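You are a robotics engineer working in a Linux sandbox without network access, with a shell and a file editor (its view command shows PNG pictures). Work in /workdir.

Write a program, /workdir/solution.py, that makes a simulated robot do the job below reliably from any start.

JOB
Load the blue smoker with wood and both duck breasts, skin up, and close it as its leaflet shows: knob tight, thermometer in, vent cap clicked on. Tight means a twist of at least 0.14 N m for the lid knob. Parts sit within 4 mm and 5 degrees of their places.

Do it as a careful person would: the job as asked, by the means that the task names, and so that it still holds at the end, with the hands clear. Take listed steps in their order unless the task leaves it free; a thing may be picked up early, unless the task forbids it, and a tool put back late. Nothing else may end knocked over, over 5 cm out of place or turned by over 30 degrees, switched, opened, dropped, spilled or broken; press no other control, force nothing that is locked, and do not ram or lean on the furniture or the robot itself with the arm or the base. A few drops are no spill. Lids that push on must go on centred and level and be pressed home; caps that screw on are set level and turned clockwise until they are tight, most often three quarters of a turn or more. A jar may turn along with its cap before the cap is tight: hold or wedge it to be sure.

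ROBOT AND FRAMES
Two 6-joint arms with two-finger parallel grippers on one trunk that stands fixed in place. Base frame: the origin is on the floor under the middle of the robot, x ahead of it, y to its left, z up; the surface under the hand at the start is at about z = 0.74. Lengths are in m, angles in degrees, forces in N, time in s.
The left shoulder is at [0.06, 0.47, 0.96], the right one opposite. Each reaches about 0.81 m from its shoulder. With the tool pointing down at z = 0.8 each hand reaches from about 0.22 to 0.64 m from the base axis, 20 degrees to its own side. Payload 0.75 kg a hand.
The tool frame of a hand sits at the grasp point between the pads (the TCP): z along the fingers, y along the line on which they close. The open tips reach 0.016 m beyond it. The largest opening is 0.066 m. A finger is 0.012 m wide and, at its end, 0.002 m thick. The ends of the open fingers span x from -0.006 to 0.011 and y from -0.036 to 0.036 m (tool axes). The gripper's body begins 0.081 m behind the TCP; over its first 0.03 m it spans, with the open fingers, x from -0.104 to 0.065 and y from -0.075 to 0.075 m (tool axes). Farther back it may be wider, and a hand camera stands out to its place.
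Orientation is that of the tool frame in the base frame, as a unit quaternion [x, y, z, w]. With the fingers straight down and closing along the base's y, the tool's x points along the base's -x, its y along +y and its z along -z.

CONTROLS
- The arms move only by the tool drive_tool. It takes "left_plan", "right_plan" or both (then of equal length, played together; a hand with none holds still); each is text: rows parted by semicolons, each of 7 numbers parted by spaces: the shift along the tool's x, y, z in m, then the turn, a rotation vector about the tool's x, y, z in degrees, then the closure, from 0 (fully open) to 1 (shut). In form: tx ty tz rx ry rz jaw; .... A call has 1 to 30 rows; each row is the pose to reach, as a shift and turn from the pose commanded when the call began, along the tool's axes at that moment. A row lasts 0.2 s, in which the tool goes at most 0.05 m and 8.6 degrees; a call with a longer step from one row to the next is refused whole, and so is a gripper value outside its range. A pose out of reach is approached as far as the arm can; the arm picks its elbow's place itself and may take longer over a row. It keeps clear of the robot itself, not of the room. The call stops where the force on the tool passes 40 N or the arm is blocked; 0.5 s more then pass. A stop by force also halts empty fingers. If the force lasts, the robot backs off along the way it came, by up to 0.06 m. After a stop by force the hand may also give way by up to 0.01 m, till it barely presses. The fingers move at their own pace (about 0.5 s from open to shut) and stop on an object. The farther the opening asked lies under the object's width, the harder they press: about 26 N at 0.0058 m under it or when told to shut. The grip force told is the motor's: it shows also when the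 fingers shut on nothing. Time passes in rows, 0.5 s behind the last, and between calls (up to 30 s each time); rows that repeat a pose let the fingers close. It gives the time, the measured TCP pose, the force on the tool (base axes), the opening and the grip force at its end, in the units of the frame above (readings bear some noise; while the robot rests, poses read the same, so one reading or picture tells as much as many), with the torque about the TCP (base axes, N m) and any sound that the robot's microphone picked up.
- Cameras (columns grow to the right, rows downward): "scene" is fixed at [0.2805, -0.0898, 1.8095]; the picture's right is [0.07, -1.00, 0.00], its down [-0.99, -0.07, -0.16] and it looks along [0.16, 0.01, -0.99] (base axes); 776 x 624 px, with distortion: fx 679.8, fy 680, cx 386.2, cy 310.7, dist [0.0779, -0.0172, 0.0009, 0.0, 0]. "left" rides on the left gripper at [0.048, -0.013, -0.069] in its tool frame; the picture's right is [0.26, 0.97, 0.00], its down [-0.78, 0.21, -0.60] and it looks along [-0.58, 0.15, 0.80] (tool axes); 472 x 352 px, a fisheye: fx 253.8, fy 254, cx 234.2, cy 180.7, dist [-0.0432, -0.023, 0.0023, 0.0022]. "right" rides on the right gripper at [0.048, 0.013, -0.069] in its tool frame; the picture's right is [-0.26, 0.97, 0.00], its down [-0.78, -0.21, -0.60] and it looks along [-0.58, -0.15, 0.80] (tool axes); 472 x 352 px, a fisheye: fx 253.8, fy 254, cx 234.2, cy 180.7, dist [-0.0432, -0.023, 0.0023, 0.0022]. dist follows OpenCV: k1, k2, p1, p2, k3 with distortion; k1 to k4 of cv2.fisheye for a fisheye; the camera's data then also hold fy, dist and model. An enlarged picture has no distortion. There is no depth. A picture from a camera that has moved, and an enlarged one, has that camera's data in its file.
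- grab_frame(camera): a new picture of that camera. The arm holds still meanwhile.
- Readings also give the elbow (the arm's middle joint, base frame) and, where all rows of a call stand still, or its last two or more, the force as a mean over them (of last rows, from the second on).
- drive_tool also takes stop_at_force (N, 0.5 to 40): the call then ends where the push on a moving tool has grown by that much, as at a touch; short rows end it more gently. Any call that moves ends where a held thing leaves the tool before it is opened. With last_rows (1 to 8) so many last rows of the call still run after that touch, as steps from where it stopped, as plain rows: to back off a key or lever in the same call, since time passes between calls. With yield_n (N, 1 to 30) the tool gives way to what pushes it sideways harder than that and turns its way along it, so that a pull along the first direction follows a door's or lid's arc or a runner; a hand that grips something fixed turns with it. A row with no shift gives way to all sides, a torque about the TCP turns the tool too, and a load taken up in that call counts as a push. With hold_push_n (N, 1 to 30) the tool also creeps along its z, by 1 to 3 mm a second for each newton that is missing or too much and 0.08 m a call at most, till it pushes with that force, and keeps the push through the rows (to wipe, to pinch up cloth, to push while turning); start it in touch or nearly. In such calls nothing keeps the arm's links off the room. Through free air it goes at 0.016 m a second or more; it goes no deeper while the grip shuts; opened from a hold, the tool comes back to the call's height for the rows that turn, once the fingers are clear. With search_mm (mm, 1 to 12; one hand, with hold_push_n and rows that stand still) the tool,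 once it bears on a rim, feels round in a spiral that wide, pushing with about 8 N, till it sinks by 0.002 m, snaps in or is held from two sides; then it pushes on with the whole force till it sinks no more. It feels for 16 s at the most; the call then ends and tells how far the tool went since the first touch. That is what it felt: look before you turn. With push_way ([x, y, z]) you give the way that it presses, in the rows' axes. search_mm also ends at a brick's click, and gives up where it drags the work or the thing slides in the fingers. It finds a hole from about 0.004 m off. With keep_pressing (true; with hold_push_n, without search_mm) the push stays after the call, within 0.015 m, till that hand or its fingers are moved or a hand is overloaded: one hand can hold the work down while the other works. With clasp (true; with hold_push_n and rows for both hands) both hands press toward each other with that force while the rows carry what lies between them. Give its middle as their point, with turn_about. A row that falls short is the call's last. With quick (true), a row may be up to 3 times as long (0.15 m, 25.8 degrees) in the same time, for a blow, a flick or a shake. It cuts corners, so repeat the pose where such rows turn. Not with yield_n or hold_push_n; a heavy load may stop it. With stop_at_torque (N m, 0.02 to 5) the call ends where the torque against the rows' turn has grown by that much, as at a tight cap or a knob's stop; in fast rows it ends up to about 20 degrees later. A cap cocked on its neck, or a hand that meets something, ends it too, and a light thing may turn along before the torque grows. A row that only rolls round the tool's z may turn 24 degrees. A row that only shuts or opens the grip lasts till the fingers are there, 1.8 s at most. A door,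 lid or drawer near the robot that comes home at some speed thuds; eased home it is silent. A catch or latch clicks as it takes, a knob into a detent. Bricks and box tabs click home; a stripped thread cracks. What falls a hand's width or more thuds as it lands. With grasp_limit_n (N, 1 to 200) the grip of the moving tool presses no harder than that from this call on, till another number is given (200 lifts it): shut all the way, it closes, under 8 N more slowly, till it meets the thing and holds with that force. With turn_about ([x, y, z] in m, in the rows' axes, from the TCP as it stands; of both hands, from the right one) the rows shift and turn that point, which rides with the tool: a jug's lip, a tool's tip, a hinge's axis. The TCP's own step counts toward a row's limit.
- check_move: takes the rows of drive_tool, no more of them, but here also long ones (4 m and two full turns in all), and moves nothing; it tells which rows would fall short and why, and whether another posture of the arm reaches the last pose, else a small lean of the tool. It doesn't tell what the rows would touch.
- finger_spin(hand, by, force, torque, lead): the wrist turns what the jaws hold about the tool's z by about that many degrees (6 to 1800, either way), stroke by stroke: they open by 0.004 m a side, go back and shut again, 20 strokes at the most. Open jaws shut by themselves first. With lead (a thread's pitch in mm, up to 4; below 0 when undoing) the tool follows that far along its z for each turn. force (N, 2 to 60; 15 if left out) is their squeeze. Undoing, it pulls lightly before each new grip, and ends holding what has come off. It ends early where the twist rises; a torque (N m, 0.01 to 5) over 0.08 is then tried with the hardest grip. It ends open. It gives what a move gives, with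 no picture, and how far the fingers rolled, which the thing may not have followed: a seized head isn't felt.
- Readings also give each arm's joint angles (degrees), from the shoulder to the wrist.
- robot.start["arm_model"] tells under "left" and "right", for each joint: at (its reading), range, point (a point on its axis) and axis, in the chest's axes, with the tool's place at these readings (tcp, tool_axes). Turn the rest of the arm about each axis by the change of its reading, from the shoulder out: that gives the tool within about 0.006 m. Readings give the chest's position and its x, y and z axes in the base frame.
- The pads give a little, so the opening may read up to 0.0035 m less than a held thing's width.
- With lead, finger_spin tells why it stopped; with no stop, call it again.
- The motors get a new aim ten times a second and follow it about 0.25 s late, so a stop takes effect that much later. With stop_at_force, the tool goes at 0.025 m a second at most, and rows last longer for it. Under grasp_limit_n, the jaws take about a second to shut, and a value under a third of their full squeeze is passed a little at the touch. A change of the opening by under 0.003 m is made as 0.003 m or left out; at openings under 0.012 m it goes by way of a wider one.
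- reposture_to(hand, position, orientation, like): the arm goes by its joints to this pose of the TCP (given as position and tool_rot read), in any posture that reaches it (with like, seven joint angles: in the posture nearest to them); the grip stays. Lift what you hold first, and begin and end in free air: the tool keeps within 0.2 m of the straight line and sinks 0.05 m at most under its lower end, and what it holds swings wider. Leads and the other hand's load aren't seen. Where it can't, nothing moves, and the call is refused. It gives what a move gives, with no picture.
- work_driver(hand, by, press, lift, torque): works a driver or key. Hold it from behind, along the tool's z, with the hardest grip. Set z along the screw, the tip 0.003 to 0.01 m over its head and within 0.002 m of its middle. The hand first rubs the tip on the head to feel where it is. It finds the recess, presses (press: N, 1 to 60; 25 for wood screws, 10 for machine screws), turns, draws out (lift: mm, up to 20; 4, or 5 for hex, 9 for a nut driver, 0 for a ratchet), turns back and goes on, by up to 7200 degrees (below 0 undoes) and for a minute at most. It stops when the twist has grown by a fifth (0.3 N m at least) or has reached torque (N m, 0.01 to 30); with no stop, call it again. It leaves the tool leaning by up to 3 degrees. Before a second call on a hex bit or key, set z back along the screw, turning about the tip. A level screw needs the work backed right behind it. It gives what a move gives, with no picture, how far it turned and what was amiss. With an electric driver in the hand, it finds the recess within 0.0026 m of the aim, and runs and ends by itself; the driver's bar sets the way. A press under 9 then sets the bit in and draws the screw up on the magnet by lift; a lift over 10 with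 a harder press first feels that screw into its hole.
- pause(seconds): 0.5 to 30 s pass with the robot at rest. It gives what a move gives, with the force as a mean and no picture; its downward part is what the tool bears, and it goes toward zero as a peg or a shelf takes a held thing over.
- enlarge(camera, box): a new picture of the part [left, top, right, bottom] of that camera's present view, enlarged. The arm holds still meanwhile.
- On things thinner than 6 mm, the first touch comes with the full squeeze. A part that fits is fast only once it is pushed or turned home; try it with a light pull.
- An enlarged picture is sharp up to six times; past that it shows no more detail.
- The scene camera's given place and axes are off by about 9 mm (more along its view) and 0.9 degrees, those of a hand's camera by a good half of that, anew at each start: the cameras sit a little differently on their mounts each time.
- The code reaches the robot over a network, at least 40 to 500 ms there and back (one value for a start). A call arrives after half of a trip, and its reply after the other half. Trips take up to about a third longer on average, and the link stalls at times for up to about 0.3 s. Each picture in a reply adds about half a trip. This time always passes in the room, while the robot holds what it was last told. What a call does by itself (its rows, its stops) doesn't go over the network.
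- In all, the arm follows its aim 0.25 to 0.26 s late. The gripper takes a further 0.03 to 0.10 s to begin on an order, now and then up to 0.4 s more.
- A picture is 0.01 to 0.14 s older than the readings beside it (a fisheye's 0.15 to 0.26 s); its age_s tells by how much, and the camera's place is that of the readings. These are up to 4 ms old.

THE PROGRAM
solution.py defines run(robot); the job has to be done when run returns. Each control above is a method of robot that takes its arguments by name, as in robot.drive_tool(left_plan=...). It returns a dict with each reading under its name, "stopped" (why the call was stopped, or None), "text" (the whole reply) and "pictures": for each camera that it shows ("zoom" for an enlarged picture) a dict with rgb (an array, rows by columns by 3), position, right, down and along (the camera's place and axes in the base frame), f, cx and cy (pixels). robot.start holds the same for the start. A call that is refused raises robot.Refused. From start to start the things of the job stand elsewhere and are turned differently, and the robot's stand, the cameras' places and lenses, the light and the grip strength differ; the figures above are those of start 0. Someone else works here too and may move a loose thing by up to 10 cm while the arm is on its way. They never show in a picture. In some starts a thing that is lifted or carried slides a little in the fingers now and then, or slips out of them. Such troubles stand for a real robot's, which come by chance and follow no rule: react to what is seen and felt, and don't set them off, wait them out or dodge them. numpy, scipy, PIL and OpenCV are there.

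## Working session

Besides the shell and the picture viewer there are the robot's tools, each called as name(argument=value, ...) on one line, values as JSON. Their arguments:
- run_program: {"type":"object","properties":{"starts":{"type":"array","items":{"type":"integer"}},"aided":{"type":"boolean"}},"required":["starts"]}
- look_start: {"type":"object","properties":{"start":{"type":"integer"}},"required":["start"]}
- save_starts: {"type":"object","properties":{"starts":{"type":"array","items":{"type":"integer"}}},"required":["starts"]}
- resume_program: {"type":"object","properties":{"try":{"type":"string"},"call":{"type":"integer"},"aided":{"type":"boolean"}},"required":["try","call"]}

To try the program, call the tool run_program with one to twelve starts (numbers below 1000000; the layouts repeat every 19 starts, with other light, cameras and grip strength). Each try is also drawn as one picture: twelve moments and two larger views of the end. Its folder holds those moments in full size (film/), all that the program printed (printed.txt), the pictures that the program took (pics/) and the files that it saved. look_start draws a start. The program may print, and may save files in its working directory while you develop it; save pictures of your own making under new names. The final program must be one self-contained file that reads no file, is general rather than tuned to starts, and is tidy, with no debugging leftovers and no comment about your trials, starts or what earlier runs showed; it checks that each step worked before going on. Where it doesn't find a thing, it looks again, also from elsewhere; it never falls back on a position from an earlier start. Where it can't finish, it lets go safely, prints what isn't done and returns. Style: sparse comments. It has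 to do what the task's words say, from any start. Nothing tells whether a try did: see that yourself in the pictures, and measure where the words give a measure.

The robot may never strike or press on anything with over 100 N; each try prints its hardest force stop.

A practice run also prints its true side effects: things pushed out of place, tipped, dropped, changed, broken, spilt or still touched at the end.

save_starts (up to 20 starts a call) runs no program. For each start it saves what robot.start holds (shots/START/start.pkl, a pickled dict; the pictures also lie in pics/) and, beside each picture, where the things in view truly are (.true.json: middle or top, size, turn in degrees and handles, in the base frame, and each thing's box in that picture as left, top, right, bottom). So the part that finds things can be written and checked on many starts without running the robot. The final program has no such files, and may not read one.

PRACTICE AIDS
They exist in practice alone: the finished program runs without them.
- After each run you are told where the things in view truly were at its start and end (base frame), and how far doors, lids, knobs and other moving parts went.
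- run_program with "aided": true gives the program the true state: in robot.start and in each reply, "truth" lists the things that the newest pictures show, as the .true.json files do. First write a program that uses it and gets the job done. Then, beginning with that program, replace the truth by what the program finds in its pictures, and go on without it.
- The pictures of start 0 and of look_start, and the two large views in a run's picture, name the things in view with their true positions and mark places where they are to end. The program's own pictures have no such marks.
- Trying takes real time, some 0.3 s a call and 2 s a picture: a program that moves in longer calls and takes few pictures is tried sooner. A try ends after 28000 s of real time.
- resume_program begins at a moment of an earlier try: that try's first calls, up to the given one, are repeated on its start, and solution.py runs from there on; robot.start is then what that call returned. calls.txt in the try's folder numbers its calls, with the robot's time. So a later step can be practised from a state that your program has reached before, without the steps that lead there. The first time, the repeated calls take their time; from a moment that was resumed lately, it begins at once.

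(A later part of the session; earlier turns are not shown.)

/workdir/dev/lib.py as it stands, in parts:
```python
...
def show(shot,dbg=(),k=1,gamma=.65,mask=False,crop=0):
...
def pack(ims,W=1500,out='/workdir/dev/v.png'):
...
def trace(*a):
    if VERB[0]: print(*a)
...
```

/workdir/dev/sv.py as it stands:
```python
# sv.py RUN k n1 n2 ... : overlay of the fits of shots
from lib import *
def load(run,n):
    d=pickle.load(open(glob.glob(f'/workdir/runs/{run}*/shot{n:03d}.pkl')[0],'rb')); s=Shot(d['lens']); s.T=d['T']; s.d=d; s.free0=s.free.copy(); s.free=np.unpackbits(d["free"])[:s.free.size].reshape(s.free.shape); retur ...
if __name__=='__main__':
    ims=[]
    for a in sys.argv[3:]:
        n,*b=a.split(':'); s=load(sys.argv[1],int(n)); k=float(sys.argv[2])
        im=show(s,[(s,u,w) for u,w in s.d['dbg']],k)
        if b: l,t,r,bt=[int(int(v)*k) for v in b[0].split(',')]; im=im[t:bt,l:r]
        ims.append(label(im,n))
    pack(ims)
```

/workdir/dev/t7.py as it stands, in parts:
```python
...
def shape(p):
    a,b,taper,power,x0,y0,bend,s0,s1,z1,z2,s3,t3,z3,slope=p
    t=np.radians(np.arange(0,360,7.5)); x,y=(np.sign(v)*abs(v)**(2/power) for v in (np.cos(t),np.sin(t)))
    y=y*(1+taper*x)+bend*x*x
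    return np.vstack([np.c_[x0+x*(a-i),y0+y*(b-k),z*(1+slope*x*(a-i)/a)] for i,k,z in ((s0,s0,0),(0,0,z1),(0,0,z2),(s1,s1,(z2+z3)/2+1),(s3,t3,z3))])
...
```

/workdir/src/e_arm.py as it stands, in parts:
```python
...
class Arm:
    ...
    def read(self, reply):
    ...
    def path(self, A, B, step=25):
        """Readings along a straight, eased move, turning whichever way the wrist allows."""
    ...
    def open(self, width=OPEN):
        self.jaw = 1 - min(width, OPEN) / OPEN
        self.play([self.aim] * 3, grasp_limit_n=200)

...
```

View /workdir/dev/v.png

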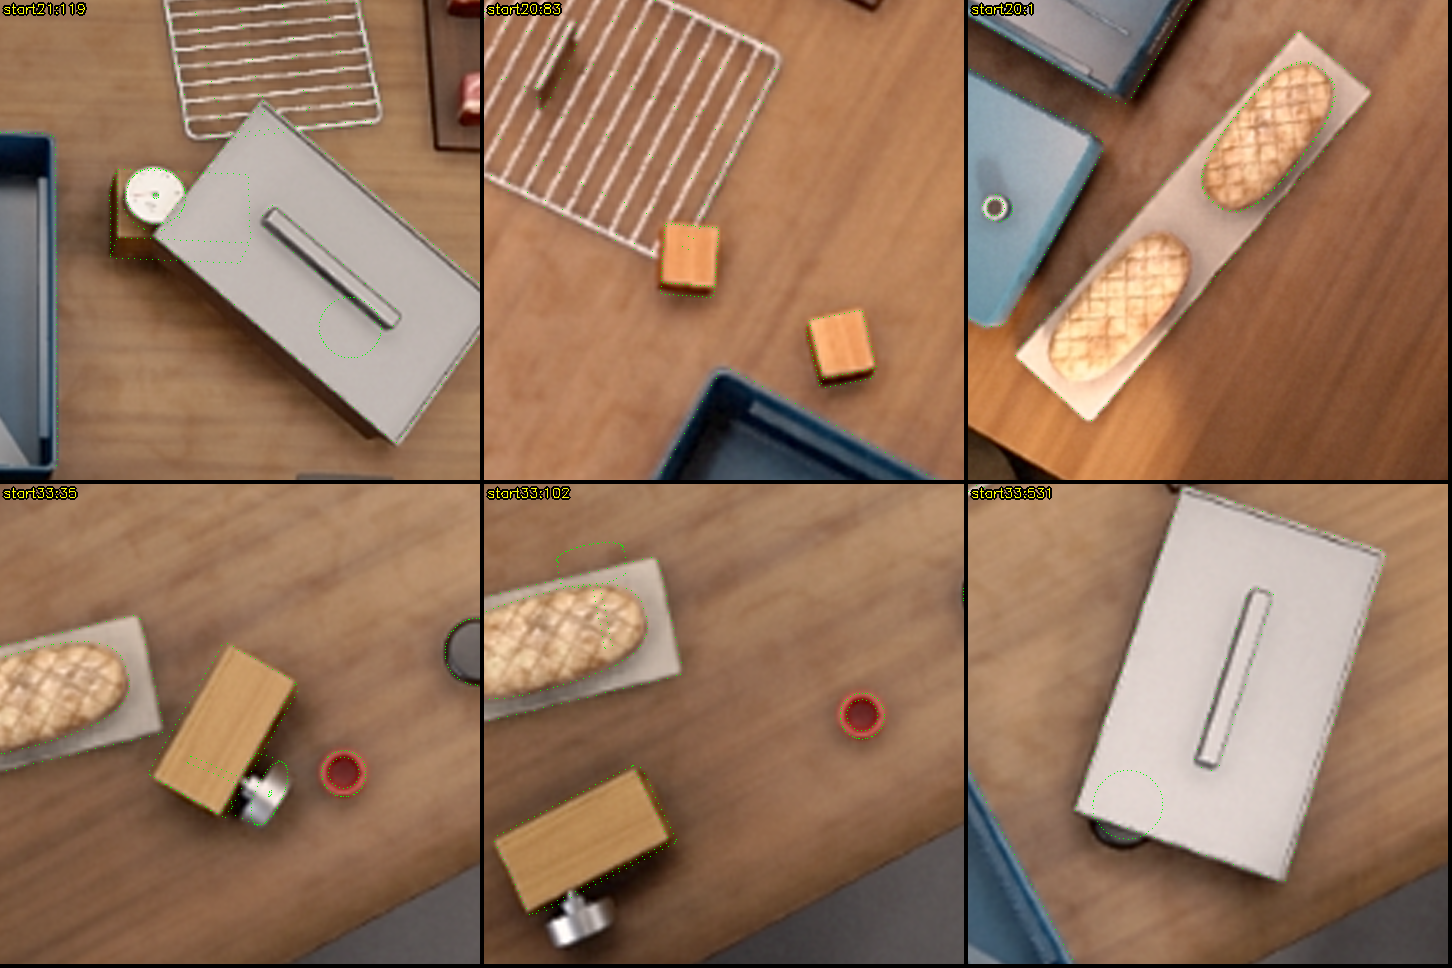

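```bash
cd /workdir/runs && n=$(grep -n "GRASP grid" 032_start28/trace.txt | head -1 | cut -d: -f1); sed -n "$n,\$p" 032_start28/trace.txt | grep -v -E "fit (lid|pan|stand|board|duck|knob|block|therm|cap|guard|right)|  miss" | sed -E 's/ +/ /g' | cut -c1-230 | head -70
```

```text
531 GRASP grid right (1, 20, 10) [ 589.7 -151.1 740.4]
532 jump right [ 588.9 -159.1 915. ] q [ 24.8 52.1 36.9 17.6 80.4 110. ] miss [-0. 0. -0. 0. -0.2 -0.1] 
533 play right 3 dev [ 0.1 0.6 0.5 -0.1 0.2 0. ] F [-21.9 -9.6 -3.9] w 66.0 {'grasp_limit_n': 200} 
534 look right #176 at [ 590.4 -158.5 915.7] q [ 24.8 52.3 36.6 17.7 80.2 110.4]
534 fit grid ok 0.84 220 [-1.4 0.6 -0.7 0. 0.2 0. ] sd [1.4 1.5 1.2 0.3 0.3 0.3]
535 play right 9 dev [-0.2 0.1 0.5 -0. -0.1 -0. ] F [7.3 2. 5.3] w 23.2 {} 
536 look right #177 at [ 588.8 -159.4 821.5] q [ 24.9 55.7 48.3 19.2 66. 105.2]
536 fit grid ok 0.93 189 [-0.2 0.2 -0.5 -0. 0.1 -0.1] sd [1. 1. 0.9 0.3 0.3 0.5]
536 fit grid ok 0.69 148 [-0.2 0.1 -0.5 -0. 0.1 0. ] sd [1. 1. 0.9 0.3 0.3 0.5]
536 fit grid ok 0.68 140 [-0.3 0.1 -0.2 -0. 0. -0.2] sd [1. 1. 0.9 0.3 0.3 0.5]
537 play right 5 dev [-0.1 0.2 0.9 -0.2 -0.1 0.2] F [-15.2 -8.5 4.4] w 23.2 {} 
538 look right #178 at [ 588.7 -158.2 787.6] q [ 25. 58.9 48.7 19.6 62.7 104.3]
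538 fit grid ok 0.87 164 [ 0. 0.3 -0. -0. -0. -0. ] sd [0.7 0.7 0.6 0.3 0.2 0.5]
538 fit grid ok 0.64 126 [-0.2 0.3 0.1 0. 0. -0.1] sd [0.7 0.7 0.6 0.3 0.2 0.5]
538 fit grid ok 0.68 126 [ 0.1 0.3 0. -0. -0. -0.1] sd [0.7 0.7 0.6 0.3 0.2 0.5]
539 play right 5 dev [ 0.1 0.5 0.8 -0.1 0.1 -0.3] F [-17. -8.8 3.1] w 23.2 {} 
540 play right 3 dev [ 0.1 2.9 0.8 -0. -0.2 -0.3] F [19.2 9.7 -6.6] w 23.2 {} 
541 play right 4 dev [-0.2 0.1 0.8 0. -0.3 -0.3] F [ 1.1 -0.5 3.9] w 23.2 {} 
542 play right 4 dev [-0.1 0.4 0.7 -0.2 -0.1 -0.2] F [-18.6 -8.3 3.1] w 23.2 {} 
543 play right 4 dev [ 0.1 0.3 0.5 -0.1 -0. -0.2] F [2.2 1.8 4. ] w 23.2 {} 
544 play right 3 dev [ 0.1 0.5 0.6 -0. -0. 0. ] F [-27.1 -12.9 4. ] w 23.2 {} 
545 play right 3 dev [ 0.1 0.5 0.5 -0.2 0.5 0.2] F [-16.8 -7.6 4.8] w 23.2 {} 
546 play right 2 dev [ 0.1 0.5 0.5 -0.3 0.4 0.3] F [-16. -8.3 4. ] w 23.2 {} 
547 look right #179 at [ 588.4 -159.3 765.2] q [ 25. 61.3 48.2 19.9 61.3 103.8]
547 fit grid ok 0.8 134 [-0.6 0.1 0.2 -0. 0. -0. ] sd [0.6 0.6 0.6 0.3 0.2 0.3]
547 fit grid ok 0.65 106 [-0.6 0. 0.2 -0. 0. 0. ] sd [0.6 0.6 0.6 0.3 0.2 0.3]
547 fit grid ok 0.65 103 [-0.5 0.1 0.3 -0. 0.1 0. ] sd [0.6 0.6 0.6 0.3 0.2 0.3]
547 AUDIT grid vs world err [ 0.8 -1.7 0.4] yaw -0.0 tilt est 0.1 true 0 
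547 grasp miss [-0.1 -0.7 -1.1 -0.1 0.4 -0.1]
548 play right 5 dev [ 0.1 0.5 0.5 -0. 0. 0.1] F [8.2 2.6 4.9] w 2.4 {'grasp_limit_n': 200} 
549 play right 8 dev [ 0. 3.7 0.2 -0.3 0.3 0.2] F [-2.8 -2.6 -9.2] w 2.0 {} 
550 look right #180 at [ 590.1 -159.5 784.1] q [ 24.9 59.7 47.5 19.3 63.5 104.9]
550 fit grid ok 0.94 126 [ 0.5 0.6 0.2 -0.2 -2.7 -0.2] sd [1. 1.3 1.3 2.1 1.5 1.5]
551 play right 9 dev [ 0. 3.2 1.2 0. -0.4 -0.3] F [ -3.3 -0.5 -10. ] w 2.0 {} 
552 play right 28 dev [-0.1 2.7 0. -0.2 0.2 0.3] F [ 8.7 13.9 -5.2] w 2.0 {} 
553 play right 5 dev [ 0.2 0.3 -0.1 -0.6 0.3 0.6] F [2.3 3.8 5.1] w 2.0 {} 
554 look right #181 at [296.2 -8.5 842.6] q [ 59. 30.8 91. 15.6 42.1 136. ]
554 fit grid ok 0.51 65 [-0.1 -0.2 -0.7 -0.3 0.4 0.1] sd [0.4 0.5 0.5 0.7 0.4 0.4]
554 AUDIT grid vs pan err [ 1.6 -0.6 4.7] yaw -0.1 tilt est 0.7 true 1 true rel [-2. -1. 73.] yaw 0.0
555 zoom #182
555 fit grid ok 0.56 37 [-1.2 -1.1 0.5 0. 0. 0.1] sd [1.9 1.9 2. 0.6 0.5 0.9]
555 AUDIT grid vs pan err [ 0.4 -0.7 4.8] yaw -0.0 tilt est 0.7 true 1 true rel [-1. -1. 73.] yaw 0.0
556 play right 4 dev [ 0.3 0.5 -0.3 -0.4 0.4 0.3] F [1.7 5.6 4.4] w 2.0 {} 
557 play right 3 dev [ 0.3 0.5 -0.1 -0.4 -0.5 0.4] F [1. 2.5 3.6] w 2.0 {} 
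558 play right 2 dev [ 0.2 0.4 -0.1 0. -0.1 0. ] F [-0.9 0.2 2.9] w 2.0 {} 
559 play right 3 dev [ 0.1 0.5 -0.1 0.2 0.1 -0.3] F [2.2 3.1 4.2] w 2.0 {} 
560 look right #183 at [297.1 -8.8 830.7] q [ 58.7 32. 91.6 16.9 40.1 134.3]
560 fit grid ok 0.37 45 [-0.2 -0.3 0.2 0. 0.1 0. ] sd [1. 1. 0.7 0.8 0.4 0.4]
560 fit grid ok 0.45 61 [ 0.5 -0.8 -0.5 -0.1 0.2 -0.5] sd [1.4 4.1 4.1 6. 1.3 1.3]
560 AUDIT grid vs pan err [-0.3 -1.8 3.4] yaw 0.2 tilt est 0.4 true 1 true rel [-2. 1. 62.] yaw 0.0
561 zoom #184
561 fit grid BAD 0.45 45 [ 0.2 0.8 0.1 0. -0. -0.1] sd [1.6 1.5 1.9 0.6 0.5 0.8]
561 AUDIT grid vs pan err [-0.3 -1.7 4.4] yaw 0.2 tilt est 0.4 true 1 true rel [-2. 1. 61.] yaw 0.0
562 play right 3 dev [-0.2 0.3 0.2 0.4 -0.2 -0.5] F [3.3 4.6 6.5] w 2.0 {} 
563 play right 29 dev [-0.1 -0.1 0.2 0.2 -0.2 -0.2] F [-5.3 -9.6 4.5] w 2.2 {} 
563 stirred to 9.0 miss [-0.5 -1.5 -4.8 -0.4 0. -0. ]
563 REST grid 13.803737087503691
564 play right 4 dev [-0.1 2.9 0.4 -0.2 -0.2 0.1] F [ 0.8 1.5 -9.9] w 2.0 {} 
565 play right 2 dev [-0.1 2.9 0.4 -0.2 -0.2 -0. ] F [ 0.1 1. -9.5] w 2.0 {} 
566 play right 2 dev [-0.1 2.8 0.4 0. -0.3 -0.1] F [ 3.7 5. -8.4] w 2.0 {} 
567 play right 2 dev [-0.1 2.8 0.4 0.2 -0.4 -0.2] F [ 6.9 11. -6.1] w 2.0 {} 
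568 look right #185 at [296.8 -8.1 832.7] q [ 58.9 31.8 91.3 16.2 40.5 135.2]
568 fit grid BAD 0.29 48 [ 1.5 -0.3 -0.2 0.1 -0. 0.1] sd [1.6 1.5 0.8 0.8 0.5 0.8]
568 fit grid ok 0.58 74 [ 0.9 1.7 -1.2 4.6 -0.4 -0.5] sd [1.9 4.3 4.1 6. 1.3 1.5]
568 fit grid ok 0.59 77 [ 0.9 1.6 -1.3 4.7 -0.4 -0.7] sd [ 3.2 11.1 11. 16.5 3.3 3.4]
568 AUDIT grid vs pan err [ 0.2 -6.5 3.3] yaw 0.4 tilt est 0.5 true 4 true rel [-3. -0.1 64. ] yaw 0.0
569 zoom #186
569 fit grid BAD 0.48 39 [ 0.4 0.1 -0.9 -0. 0. -0.2] sd [3. 2.4 2.6 0.9 0.8 1.2]
569 !!! the grid is not seen in the hand
570 play right 5 dev [-0.1 2.7 0.4 -0. -0.2 0. ] F [ 0.7 0.1 -8.3] w 2.0 {'grasp_limit_n': 200} 
```

```bash
cd /workdir/runs && sed -n 1118,1131p 032_start21/trace.txt | sed -E 's/ +/ /g' | cut -c1-150;  sed -n 1855,1876p 032_start33/trace.txt | sed -E 's/ +/ /g' | cut -c1-150; sed -n 140,154p 032_start21/trace.txt | sed -E 's/ +/ /g' | cut -c1-150
```

```text
351 fit stand ok 0.75 50 [ 0.3 -0. 0.1 0. -0. -0. ] sd [1. 1.6 1.1 0.3 0.4 0.3]
351 fit knob ok 0.88 47 [-0.3 0.2 0.3 -0. -0.1 0.2] sd [0.6 2.2 1.2 0.6 0.6 4.2]
351 fit guard ok 0.83 67 [-0.1 0.1 -0.6 0.1 0. -0. ] sd [0.6 0.8 0.6 0.2 0.3 0.3]
351 AUDIT guard vs world err [-2.4 -1.8 0.4] yaw -0.3 tilt est 0.1 true 0 
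351 grasp miss [ 0.2 -0.3 0.7 -0.2 -0.2 -0.2]
352 play right 5 dev [ 0.1 0.2 -0.1 -0.3 0.1 0.5] F [-0.8 -0.6 6.7] w 11.5 {'grasp_limit_n': 200} 
353 play right 8 dev [ 0.1 1.6 0.7 -0.1 -0.2 0. ] F [ -3.3 -0.1 -11.6] w 11.5 {} 
353 miss [-1.7 0.4 -1. 0.2 0.3 0.2] q [-0. 0.1 0.2 0.3 -0. -0.4] way [1 1 1 0 0 1]
354 look right #118 at [ 321.8 -483.9 805.5] q [ -3.6 6.6 138.8 2.3 34.4 -95.9]
354 fit guard ok 0.86 52 [ 0.1 0.3 -0.4 -0.1 -0.2 -0.1] sd [1. 1.3 1.3 2.1 1.5 1.5]
354 fit stand ok 0.72 66 [ 0. -0.1 -0.3 -0. 0. -0. ] sd [1. 1.6 1.1 0.3 0.4 0.3]
354 fit cap ok 0.72 28 [ 0. 0.5 -0. -0. -0. 0. ] sd [0.9 4.1 1.4 0.9 0.9 1.7]
355 play right 12 dev [ 0. 1.5 0.8 -0. -0.2 0. ] F [-1.6 0.4 -9.7] w 11.5 {} 
355 miss [ 0.1 -0.8 -0.5 -0.1 0.1 -0.3] q [-0.1 0.2 -0.1 -0.1 0. 0.2] way [1 1 1 1 0 0]
412 GRASP guard left (91, 45, 10) [583.5 0.1 740.1]
413 jump left [531.5 5.9 915. ] q [-53.2 47.6 54.9 41.6 49.7 -67. ] miss [-0.1 0.1 -0. -0.2 0.2 0.1] 
414 play left 3 dev [-0.2 0.6 0.6 -0.3 0.4 0.3] F [-10.6 12.9 1.7] w 66.0 {'grasp_limit_n': 200} 
415 look left #258 at [531.3 4.8 914.8] q [-53.3 47.7 54.6 41.5 49.8 -67. ]
415 fit left ok 1.0 104 [-0. -0. 0. 0. -0. -0.] sd [0.2 0.1 0.1 0.1 0.1 0.1]
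415 fit guard ok 0.87 76 [0.1 3.2 1.7 0.3 0. 0.2] sd [2.3 3. 1.7 0.4 0.3 0.5]
415 fit pan ok 0.87 88 [ 0.6 -0.8 -0.6 -0. -0. -0.1] sd [1.3 0.6 1. 0.3 0.3 0.3]
416 play left 8 dev [-0.2 0.7 -0.3 -0.4 0.5 0.3] F [ 0.9 -1.9 4.6] w 32.0 {} 
416 miss [-0.5 0.3 -2.8 0.1 0.3 0.2] q [-0. 0.3 -0.2 -0.3 0.2 -0. ] way [0 0 0 0 1 1]
417 look left #259 at [530.6 6.8 837.7] q [-53.1 53.3 58.8 47.7 43.1 -76. ]
417 fit grid ok 0.65 113 [-0.7 -0.1 -0.1 0. -0. -0.1] sd [1.6 0.9 1.2 0.3 0.3 0.3]
417 fit pan ok 0.94 73 [-0.1 -0.3 0.2 0.1 -0. 0. ] sd [1.1 0.7 0.9 0.2 0.2 0.2]
417 fit guard BAD 0.06 6 [ 0. -0. -0. 0. 0. -0.] sd [0.9 0.6 0.5 0.2 0.2 0.4]
417 fit guard ok 0.46 48 [ -2.9 -21.1 -2.5 -0.2 0.1 0.2] sd [4.6 4.6 2.1 0.5 0.5 4.1]
418 play left 6 dev [ 0.2 0.4 1. -0.3 -0.3 0.1] F [-13.5 21.2 4.9] w 32.0 {} 
418 miss [ 0.5 0.6 1.2 -0.2 0. 0.2] q [ 0.1 -0.2 0.2 -0.1 -0. -0.2] way [1 0 1 0 0 1]
419 look left #260 at [529.2 -10.5 808.2] q [-54.6 60.1 51.7 48.3 44. -77.7]
419 fit grid ok 0.66 123 [ 2.7 1.4 0.8 -0.1 -0.4 0.3] sd [2.1 1.7 1.2 0.4 0.4 0.5]
419 fit guard BAD 0.37 41 [ 0.8 -0.6 0. 0. 0. 0. ] sd [2.5 1. 0.7 0.2 0.3 0.5]
419 fit guard BAD 0.39 46 [ 4.6 -1. -0.1 0. 0.1 0.1] sd [5.2 4.6 2.2 0.6 0.6 4.1]
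419 !!! the guard is not where it was
420 play left 11 dev [ 0.1 2.7 1.4 0.2 -0.4 -0.7] F [ 3. -2.9 -7.3] w 32.0 {} 
35 grasp miss [-0.5 0.2 0.8 0.2 -0.1 0.1]
36 play right 5 dev [-0.1 0.5 0. 0.1 -0.1 -0.2] F [4.5 4.6 6. ] w 43.1 {'grasp_limit_n': 200} 
37 play right 8 dev [-0.1 2.9 1. 0.1 -0.3 -0.3] F [-0.5 -0.6 -7.9] w 43.1 {} 
37 miss [-0.3 -0.3 -0. 0. -0. -0. ] q [-0. -0.1 0.2 0. -0.1 -0. ] way [0 1 1 1 0 0]
38 look right #26 at [414.7 -90.1 796.3] q [ 46.6 44.8 71.8 1.6 63.3 104.2]
38 fit stand ok 0.69 59 [ 0.1 -0. -0.2 0.3 0.1 0. ] sd [1.1 1.2 1.4 2. 1.7 1.5]
38 fit grid ok 0.85 144 [ 0. -0. 0.1 -0. -0. -0. ] sd [0.6 0.8 0.7 0.2 0.2 0.3]
38 fit block 2 ok 0.82 63 [ 0.1 0.3 -0.2 -0.1 0.2 0. ] sd [1.3 1.6 1.5 0.7 0.7 1.1]
39 play right 7 dev [ 0. 2.7 -0.1 0.3 0. -0.7] F [12.3 13.5 -5.9] w 43.1 {} 
39 miss [ 0.5 -0.6 -1.6 0.2 0. 0.2] q [-0.2 0.1 0.2 0.2 -0.4 -0.4] way [1 1 0 1 1 0]
39 FORCED DROP stand [ 389.8 -137.3 759.5]
40 play right 3 dev [ 0.1 2.5 0. 0.1 0.1 -0.3] F [ 6. 5.6 -7.6] w 51.2 {'grasp_limit_n': 200} 
41 play right 5 dev [-0. 2.1 0.1 0.1 -0.1 -0. ] F [ 1. 1.8 -0.7] w 0.0 {'grasp_limit_n': 200} stopped in row 3 (right hand): the held thing left the t
41 !!! the right arm stopped: stopped in row 3 (right hand): the held thing left the tool; the commanded pose is now the measured one
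42 play right 5 dev [ 0. 1.8 0.3 0. -0. -0. ] F [-0.1 2.5 0.9] w 0.0 {'grasp_limit_n': 200} 
```

```bash
cd /workdir/runs && n=$(grep -n "not seen in the hand" 032_start28/trace.txt | head -1 | cut -d: -f1); sed -n "$n,\$p" 032_start28/trace.txt | grep -v -E "fit (lid|pan|stand|board|duck|knob|block|therm|cap|guard|right)|  miss" | sed -E 's/ +/ /g' | cut -c1-200 | head -30; grep -E "^(554|555|560|561|568|569) +fit" 032_start28/trace.txt | sed -E 's/ +/ /g' | cut -c1-120; cd ../dev; python3 sv.py 032_start28 1 181 183 185 && cp v.png v1.png && python3 sv.py 032_start28 0.6 182 184 186 && python3 -c "
import cv2,numpy as np
a,b=cv2.imread('v1.png'),cv2.imread('v.png');W=max(a.shape[1],b.shape[1])
cv2.imwrite('v.png',np.vstack([np.pad(x,((0,0),(0,W-x.shape[1]),(0,0))) for x in (a,b)]))"
```

```text
569 !!! the grid is not seen in the hand
570 play right 5 dev [-0.1 2.7 0.4 -0. -0.2 0. ] F [ 0.7 0.1 -8.3] w 2.0 {'grasp_limit_n': 200} 
571 play right 7 dev [-0. 2.8 1. -0. -0.3 0. ] F [-0.2 -1.1 -9.8] w 2.0 {} 
572 look right #187 at [295.7 -15.7 850.6] q [ 58.9 29.5 90.8 15. 43.7 136.7]
572 fit grid ok 0.42 58 [ 0.8 1.9 0.7 0.3 0.2 -0.8] sd [2.2 2.1 1. 0.9 0.6 1.2]
572 fit grid ok 0.67 90 [ 1.2 1.8 -1.3 4.5 -0.4 -0.2] sd [2.4 4.5 4.1 6.1 1.4 1.7]
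573 play right 28 dev [ 0.1 0.6 0.7 -0.1 -0.1 0.1] F [-2.8 -1.4 1.1] w 2.0 {} 
574 play right 12 dev [ 0.1 0.7 -0.2 -0. 0.5 -0. ] F [-2.2 -0.5 4.4] w 2.0 {} 
575 look right #188 at [ 589.2 -158.8 788.2] q [ 25.6 63.3 38.6 16.1 71.9 108.6]
575 fit grid ok 0.92 128 [-0. 0.1 -0.5 -0.1 -0.3 0.1] sd [0.4 0.6 0.6 0.8 0.4 0.5]
575 AUDIT grid vs world err [ 0.3 -2. 0.4] yaw 0.1 tilt est 0.1 true 1 
576 play right 3 dev [ 0. 0.3 0.5 -0.1 -0.1 -0.2] F [7.5 3.5 4.7] w 2.0 {} 
576 lowered to 17.1 miss [ 0.5 0.5 -0.3 -0.1 0.1 -0. ]
577 play right 4 dev [-0.2 0.5 0.5 -0.1 0.3 0.1] F [-12.4 -6.5 3.8] w 2.0 {} 
577 lowered to 12.2 miss [-0.8 0.1 -1.9 -0.2 0.4 0.1]
578 play right 4 dev [-0.1 0.8 0.4 -0.1 0.5 0.1] F [-26. -12.7 3.7] w 2.0 {} 
578 lowered to 7.3 miss [ 0.8 0.4 0.4 -0. 0. -0. ]
579 play right 3 dev [-0.1 0.5 0.4 -0.2 0.2 0.1] F [-13.4 -6. 4.2] w 2.0 {} 
579 lowered to 2.4 miss [-0.5 -0.4 -1.6 -0.2 0.3 0.1]
580 play right 4 dev [-0.1 0.4 0.4 -0.1 0.3 0. ] F [-6.7 -2.8 4.5] w 2.0 {} 
580 lowered to -2.5 miss [-1. -0.9 -3.7 -0.3 0.5 0. ]
581 play right 3 dev [-0. 1.9 0.3 -0. 0. 0. ] F [-7.5 -3.5 -2.4] w 2.0 {} 
582 play right 3 dev [-0. 1.9 0.3 -0. 0. 0. ] F [-7.5 -4.1 -2.5] w 10.0 {'grasp_limit_n': 200} 
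583 play right 10 dev [-0. 3.1 0.8 0. -0.3 -0.3] F [-3.2 -1.2 -6.9] w 10.0 {} 
584 look right #189 at [ 591.5 -157.8 820.1] q [ 25.6 60.7 37.6 15.7 74.5 109.6]
584 fit grid ok 0.93 179 [ 0.1 -0.4 -1.1 -0.1 0.2 -0.1] sd [2.4 2.4 1.2 0.4 0.4 2. ]
584 fit grid ok 0.64 130 [-0.3 -0.4 -0.6 -0. 0.1 -0.3] sd [2.4 2.4 1.2 0.4 0.4 2. ]
584 fit grid ok 0.73 146 [-0. -0.5 -0.7 -0. -0.1 -0.3] sd [2.4 2.4 1.2 0.4 0.4 2. ]
584 AUDIT grid vs world err [ 1. -2. 0.3] yaw -0.1 tilt est 0.1 true 0 
584 !!! the right arm cannot reach [ 591. -158. 905.]
554 fit grid ok 0.51 65 [-0.1 -0.2 -0.7 -0.3 0.4 0.1] sd [0.4 0.5 0.5 0.7 0.4 0.4]
554 fit pan BAD 0.0 0 [0. 0. 0. 0. 0. 0.] sd [1.4 1.5 1.1 0.3 0.3 0.4]
554 fit pan BAD 0.0 0 [0. 0. 0. 0. 0. 0.] sd [4.8 4.8 2.3 0.6 0.6 4.1]
555 fit pan ok 0.97 89 [ 0.1 0. -0. -0. -0. 0. ] sd [0.8 0.8 1.6 0.2 0.2 0.3]
555 fit grid ok 0.56 37 [-1.2 -1.1 0.5 0. 0. 0.1] sd [1.9 1.9 2. 0.6 0.5 0.9]
560 fit grid ok 0.37 45 [-0.2 -0.3 0.2 0. 0.1 0. ] sd [1. 1. 0.7 0.8 0.4 0.4]
560 fit grid ok 0.45 61 [ 0.5 -0.8 -0.5 -0.1 0.2 -0.5] sd [1.4 4.1 4.1 6. 1.3 1.3]
560 fit pan ok 0.81 17 [-0. 0.8 0.7 0.1 0. -0.1] sd [0.8 0.8 1. 0.3 0.3 0.3]
561 fit pan ok 0.96 106 [-0.1 -0.2 0.7 0. 0. -0. ] sd [0.4 0.4 1.6 0.2 0.2 0.2]
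561 fit grid BAD 0.45 45 [ 0.2 0.8 0.1 0. -0. -0.1] sd [1.6 1.5 1.9 0.6 0.5 0.8]
568 fit grid BAD 0.29 48 [ 1.5 -0.3 -0.2 0.1 -0. 0.1] sd [1.6 1.5 0.8 0.8 0.5 0.8]
568 fit grid ok 0.58 74 [ 0.9 1.7 -1.2 4.6 -0.4 -0.5] sd [1.9 4.3 4.1 6. 1.3 1.5]
568 fit grid ok 0.59 77 [ 0.9 1.6 -1.3 4.7 -0.4 -0.7] sd [ 3.2 11.1 11. 16.5 3.3 3.4]
568 fit pan BAD 0.74 12 [ 0. -0.2 -0.1 -0. -0. 0. ] sd [0.8 0.7 0.9 0.3 0.3 0.3]
568 fit pan ok 0.73 19 [ 0.1 4.9 0.6 0.1 -0. -0.4] sd [4.6 4.6 2.2 0.6 0.6 4. ]
569 fit pan ok 0.87 79 [-0.1 -7.4 0.3 0. 0. 0.4] sd [4. 2.2 1.6 0.2 0.2 1. ]
569 fit grid BAD 0.48 39 [ 0.4 0.1 -0.9 -0. 0. -0.2] sd [3. 2.4 2.6 0.9 0.8 1.2]
```

View /workdir/dev/v.png

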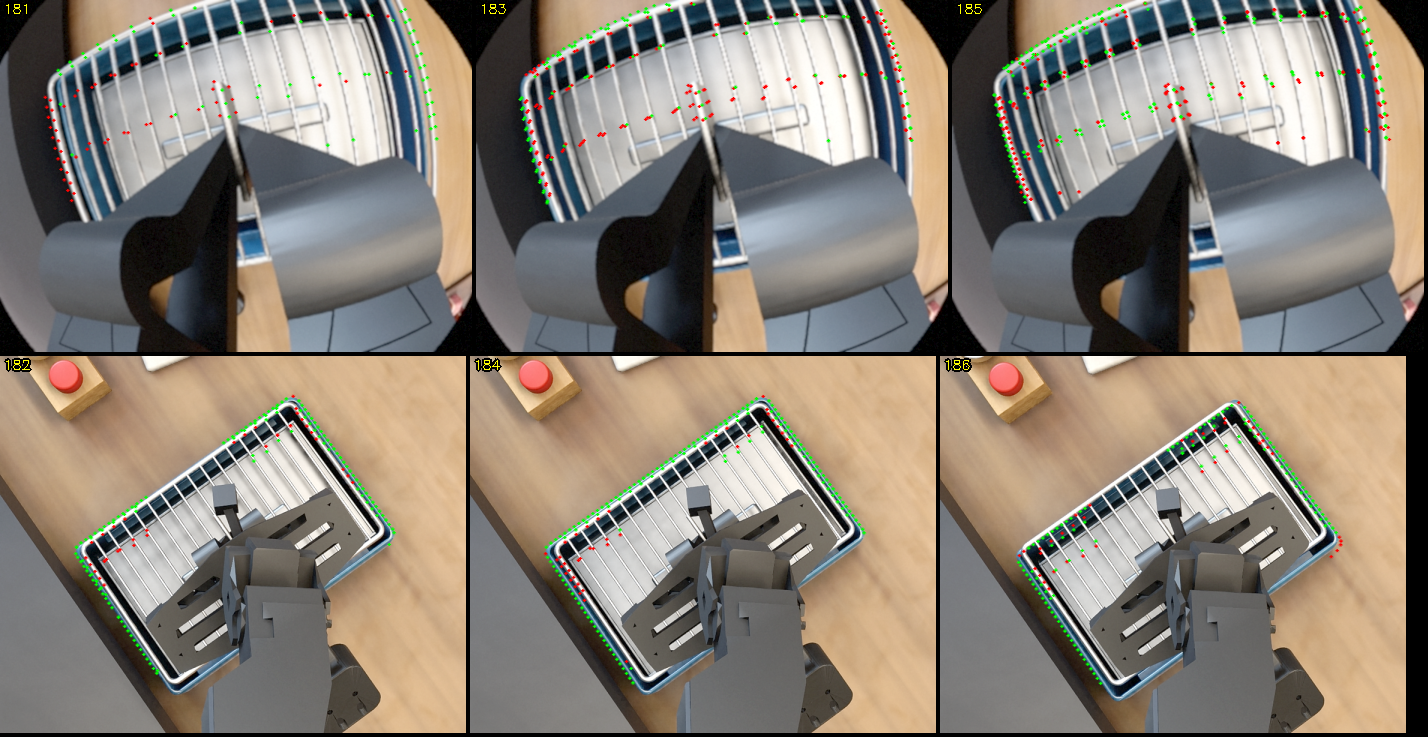

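```bash
cd /workdir/runs && for d in 028* 029* 030* 031* 032*; do for s in grid lid guard; do grep -E "AUDIT $s vs pan|REST $s" $d/trace.txt | grep -B1 "REST" | grep -v '^--' | sed -E 's/ +/ /g; s/tilt est//; s/([0-9]\.[0-9])[0-9]+/\1/g; s/^[0-9]+ +(AUDIT)?//' | paste - - | sed "s/^/${d:4} /" ; done; done | sort -k2,2 -s | cut -c1-150
```

```text
start2  grid vs pan err [ 0.7 -0. 0.9] yaw 1.0  0.3 true 0 true rel [ 0. 0. 66.] yaw 179.0	REST grid 1.0
start4  grid vs pan err [ 2.7 2.1 -0.3] yaw 1.7  0.9 true 1 true rel [ 1.9 -2.1 66. ] yaw -1.0	REST grid 0.7
start22  grid vs pan err [-0. -1.6 0.7] yaw 0.9  0.3 true 1 true rel [-2. 0. 65.] yaw -1.0	REST grid 13.1
start22  grid vs pan err [-1. -1.7 1.5] yaw 0.6  0.9 true 1 true rel [-2. 1. 64.] yaw -1.0	REST grid 0.5
start22  grid vs pan err [ 1.8 -1. -0.4] yaw 0.8  0.3 true 0 true rel [-1. -2. 67.] yaw -1.0	REST grid -0.3
start26  grid vs pan err [ 0.1 -0.5 -2.8] yaw 0.2  0.7 true 1 true rel [-0. -1. 69.] yaw -180.0	REST grid -2.1
start31  grid vs pan err [1.1 0.3 3.2] yaw -0.3  0.8 true 1 true rel [-0. -1. 64.] yaw 0.0	REST grid 1.3
start36  grid vs pan err [-0. -1.1 0.9] yaw 0.0  0.5 true 0 true rel [-1. 0. 66.] yaw -180.0	REST grid -0.1
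start20  grid vs pan err [0.8 0.6 2.6] yaw -0.3  0.2 true 0 true rel [ 1. -1. 65.] yaw -180.0	REST grid 1.8
start21  grid vs pan err [-3.5 0.5 0.7] yaw -0.1  0.8 true 1 true rel [ 1. 4. 63.] yaw 0.0	REST grid 7.7
start21  grid vs pan err [-2.8 1.2 1.2] yaw -0.1  0.5 true 1 true rel [ 1. 3. 65.] yaw 0.0	REST grid 1.9
start28  grid vs pan err [-0.3 -1.7 4.4] yaw 0.2  0.4 true 1 true rel [-2. 1. 61.] yaw 0.0	REST grid 13.8
start33  grid vs pan err [0.1 0.2 0.6] yaw -0.3  0.4 true 0 true rel [ 0. 0. 66.] yaw 0.0	REST grid -0.3
start2  guard vs pan err [ 1. 1.6 -2.5] yaw -1.0  1.3 true 3 true rel [ 1. -1. 12.5] yaw -179.0	REST guard 0.8
start2  guard vs pan err [ 0.2 0.1 -0.6] yaw 0.9  0.9 true 1 true rel [3. 0.9 8.5] yaw -1.0	REST guard 4.1
start2  guard vs pan err [ 0.8 -0.2 -0.2] yaw 0.1  0.4 true 1 true rel [-0. -1. 9.5] yaw 0.0	REST guard 1.7
start4  guard vs pan err [ 0.5 0.3 -1. ] yaw 0.1  0.8 true 1 true rel [ 1. -0. 11.5] yaw 0.0	REST guard -0.1
start4  guard vs pan err [ 0.9 0. -0.7] yaw 0.1  0.3 true 1 true rel [-0. -1. 11.5] yaw 0.0	REST guard 0.0
start40  guard vs pan err [-2.7 1.4 -0.9] yaw 0.3  0.2 true 2 true rel [1. 3. 9.5] yaw 0.0	REST guard 1.0
start22  guard vs pan err [-0.1 0.3 -1.3] yaw -0.0  0.4 true 1 true rel [ 0. 0. 28.5] yaw -180.0	REST guard 0.4
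start26  guard vs pan err [-0.1 -1. -0.6] yaw -0.1  0.7 true 1 true rel [-1. 0. 24.5] yaw 0.0	REST guard 0.9
start31  guard vs pan err [0.5 0.7 1.1] yaw 0.2  0.3 true 0 true rel [ 1. -1. 23.5] yaw 0.0	REST guard 1.3
start36  guard vs pan err [ 0.1 -0.6 -0. ] yaw 0.1  1.2 true 1 true rel [-2. 0. 23.5] yaw 0.0	REST guard 0.8
start20  guard vs pan err [ 0. 0.2 -0.2] yaw -0.3  0.3 true 0 true rel [ 0. 0. 26.5] yaw 0.0	REST guard 0.9
start21  guard vs pan err [0.4 0.7 1.2] yaw -0.1  0.6 true 1 true rel [ 1. -0. 23.5] yaw 0.0	REST guard 0.7
start28  guard vs pan err [1. 0.5 1.4] yaw -0.2  0.3 true 0 true rel [ 1. -1. 22.5] yaw 0.0	REST guard 2.0
start33  guard vs pan err [-0.8 -0. 0.1] yaw 0.0  0.1 true 0 true rel [ 0. 1. 25.5] yaw 0.0	REST guard 0.7
start2  lid vs pan err [-0.4 -0.8 -0. ] yaw 0.1  0.1 true 1 true rel [-1. 1. 67.] yaw 0.0	REST lid -0.4
start4  lid vs pan err [ 0.3 -0.5 -0.6] yaw -0.1  0.7 true 1 true rel [-1. 0. 68.] yaw 0.0	REST lid -0.5
start22  lid vs pan err [-0.1 -1.2 0.9] yaw -0.1  0.8 true 1 true rel [ 0. 1. 67.] yaw 0.0	REST lid 0.2
start31  lid vs pan err [-0.1 0.1 0. ] yaw 0.2  0.7 true 1 true rel [ 0. 0. 67.] yaw 0.0	REST lid 0.8
start36  lid vs pan err [-1.2 -0.3 0.1] yaw -0.2  0.4 true 0 true rel [ 0. 1. 66.] yaw 0.0	REST lid -0.3
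start21  lid vs pan err [-2.7 -0. 1.3] yaw -0.0  0.2 true 0 true rel [ 0. 2. 65.] yaw 0.0	REST lid 1.0
start33  lid vs pan err [0.5 0.2 0.3] yaw 0.1  0.2 true 0 true rel [ 0. 0. 65.] yaw 0.0	REST lid 0.7
```

```bash
cd /workdir/dev && grep -B6 -A3 "out of reach" ../runs/032_start28/trace.txt | head -12 | sed -E 's/ +/ /g' | cut -c1-330; grep -B40 "out of reach" ../runs/032_start28/trace.txt | grep GRASP; cat > t14.py <<'E'
from lib import *
from sv import load
import os
ims=[]
for d in sorted(glob.glob('/workdir/runs/03[0-2]_*')):
    ns=[int(x) for x in re.findall(r'SURVEY #(\d+)',open(d+'/trace.txt').read())]; run=os.path.basename(d)
    ns=[n for n in ns if os.path.exists(d+'/shot%03d.pkl'%n)]
    if len(ns)<4: continue
    a,b,c=(load(run,n) for n in (ns[1],ns[2],ns[-1]))
    e=norm(cv2.GaussianBlur(a.tones-b.tones,(0,0),1.5),axis=2); f=norm(cv2.GaussianBlur(a.tones-c.tones,(0,0),1.5),axis=2)
    print(run,np.percentile(e,[50,90,95]).round(3).tolist(),np.percentile(f,[50,75]).round(3).tolist(),np.median(a.tones-c.tones,(0,1)).round(3).tolist())
    if len(ims)<6: im=show(b,(),1); im[e>.06]=(255,0,255); ims.append(cv2.resize(im,None,fx=.62,fy=.62,interpolation=cv2.INTER_AREA))
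pack(ims)
E
python3 t14.py
```

```text
411 fit board ok 0.83 50 [ 0.1 0.1 -0. 0. 0. -0. ] sd [1. 1. 1.5 0.3 0.3 0.3]
411 fit block 2 ok 0.63 43 [ 0.1 0. 0.1 -0. -0.1 -0.1] sd [0.6 0.5 1.6 0.7 0.7 1. ]
411 fit stand ok 0.56 58 [-0.1 -0. -0.4 0. -0.1 -0. ] sd [0.7 1.3 1.3 0.4 0.4 0.5]
411 fit pan ok 0.74 40 [ 0. 0. -0.2 0. 0. -0. ] sd [0.5 0.4 0.6 0.3 0.3 0.3]
411 AUDIT block 3 vs pan err [2.3 1.2 6.8] yaw -1.0 tilt est 0.4 true 17 true rel [ 0. -58. 71.5] yaw 1.0
412 play right 14 dev [-0.1 -1. -0.3 0.6 1. -1.1] F [1.4 2.8 7.3] w 29.2 {} 
412 !!! the right arm stopped: out of reach
413 play right 5 dev [-0. 1.9 0.3 -0.2 -0. 0.1] F [1.5 1.8 6.5] w 29.2 {'grasp_limit_n': 200} 
414 play right 8 dev [ 0.1 4.6 0.8 -0.4 -0.3 0.8] F [ 3.1 4.6 -8.7] w 29.2 {} 
414 miss [ -2.3 -6.3 -17.8 -1.9 0.3 -0.2] q [ 0.1 2. 0.2 -0.2 -0.1 0.6] way [0 1 1 0 0 1]
030_start40 [0.002, 0.007, 0.015] [0.004, 0.013] [-0.0, 0.0, 0.0]
031_start22 [0.006, 0.016, 0.026] [0.01, 0.047] [-0.0010000000474974513, 0.0010000000474974513, -0.0]
031_start26 [0.006, 0.02, 0.031] [0.008, 0.02] [-0.0, 0.0010000000474974513, 0.0]
031_start31 [0.003, 0.019, 0.039] [0.006, 0.018] [-0.0010000000474974513, 0.0, 0.0]
031_start36 [0.006, 0.016, 0.024] [0.009, 0.025] [-0.0010000000474974513, 0.0010000000474974513, 0.0]
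032_start20 [0.005, 0.019, 0.027] [0.009, 0.021] [0.0020000000949949026, 0.0010000000474974513, 0.0]
032_start21 [0.003, 0.012, 0.02] [0.008, 0.024] [-0.0020000000949949026, 0.0010000000474974513, -0.0]
032_start28 [0.003, 0.009, 0.018] [0.004, 0.009] [-0.0, 0.0, 0.0]
032_start33 [0.004, 0.017, 0.039] [0.007, 0.027] [-0.0010000000474974513, 0.0010000000474974513, 0.0]
```

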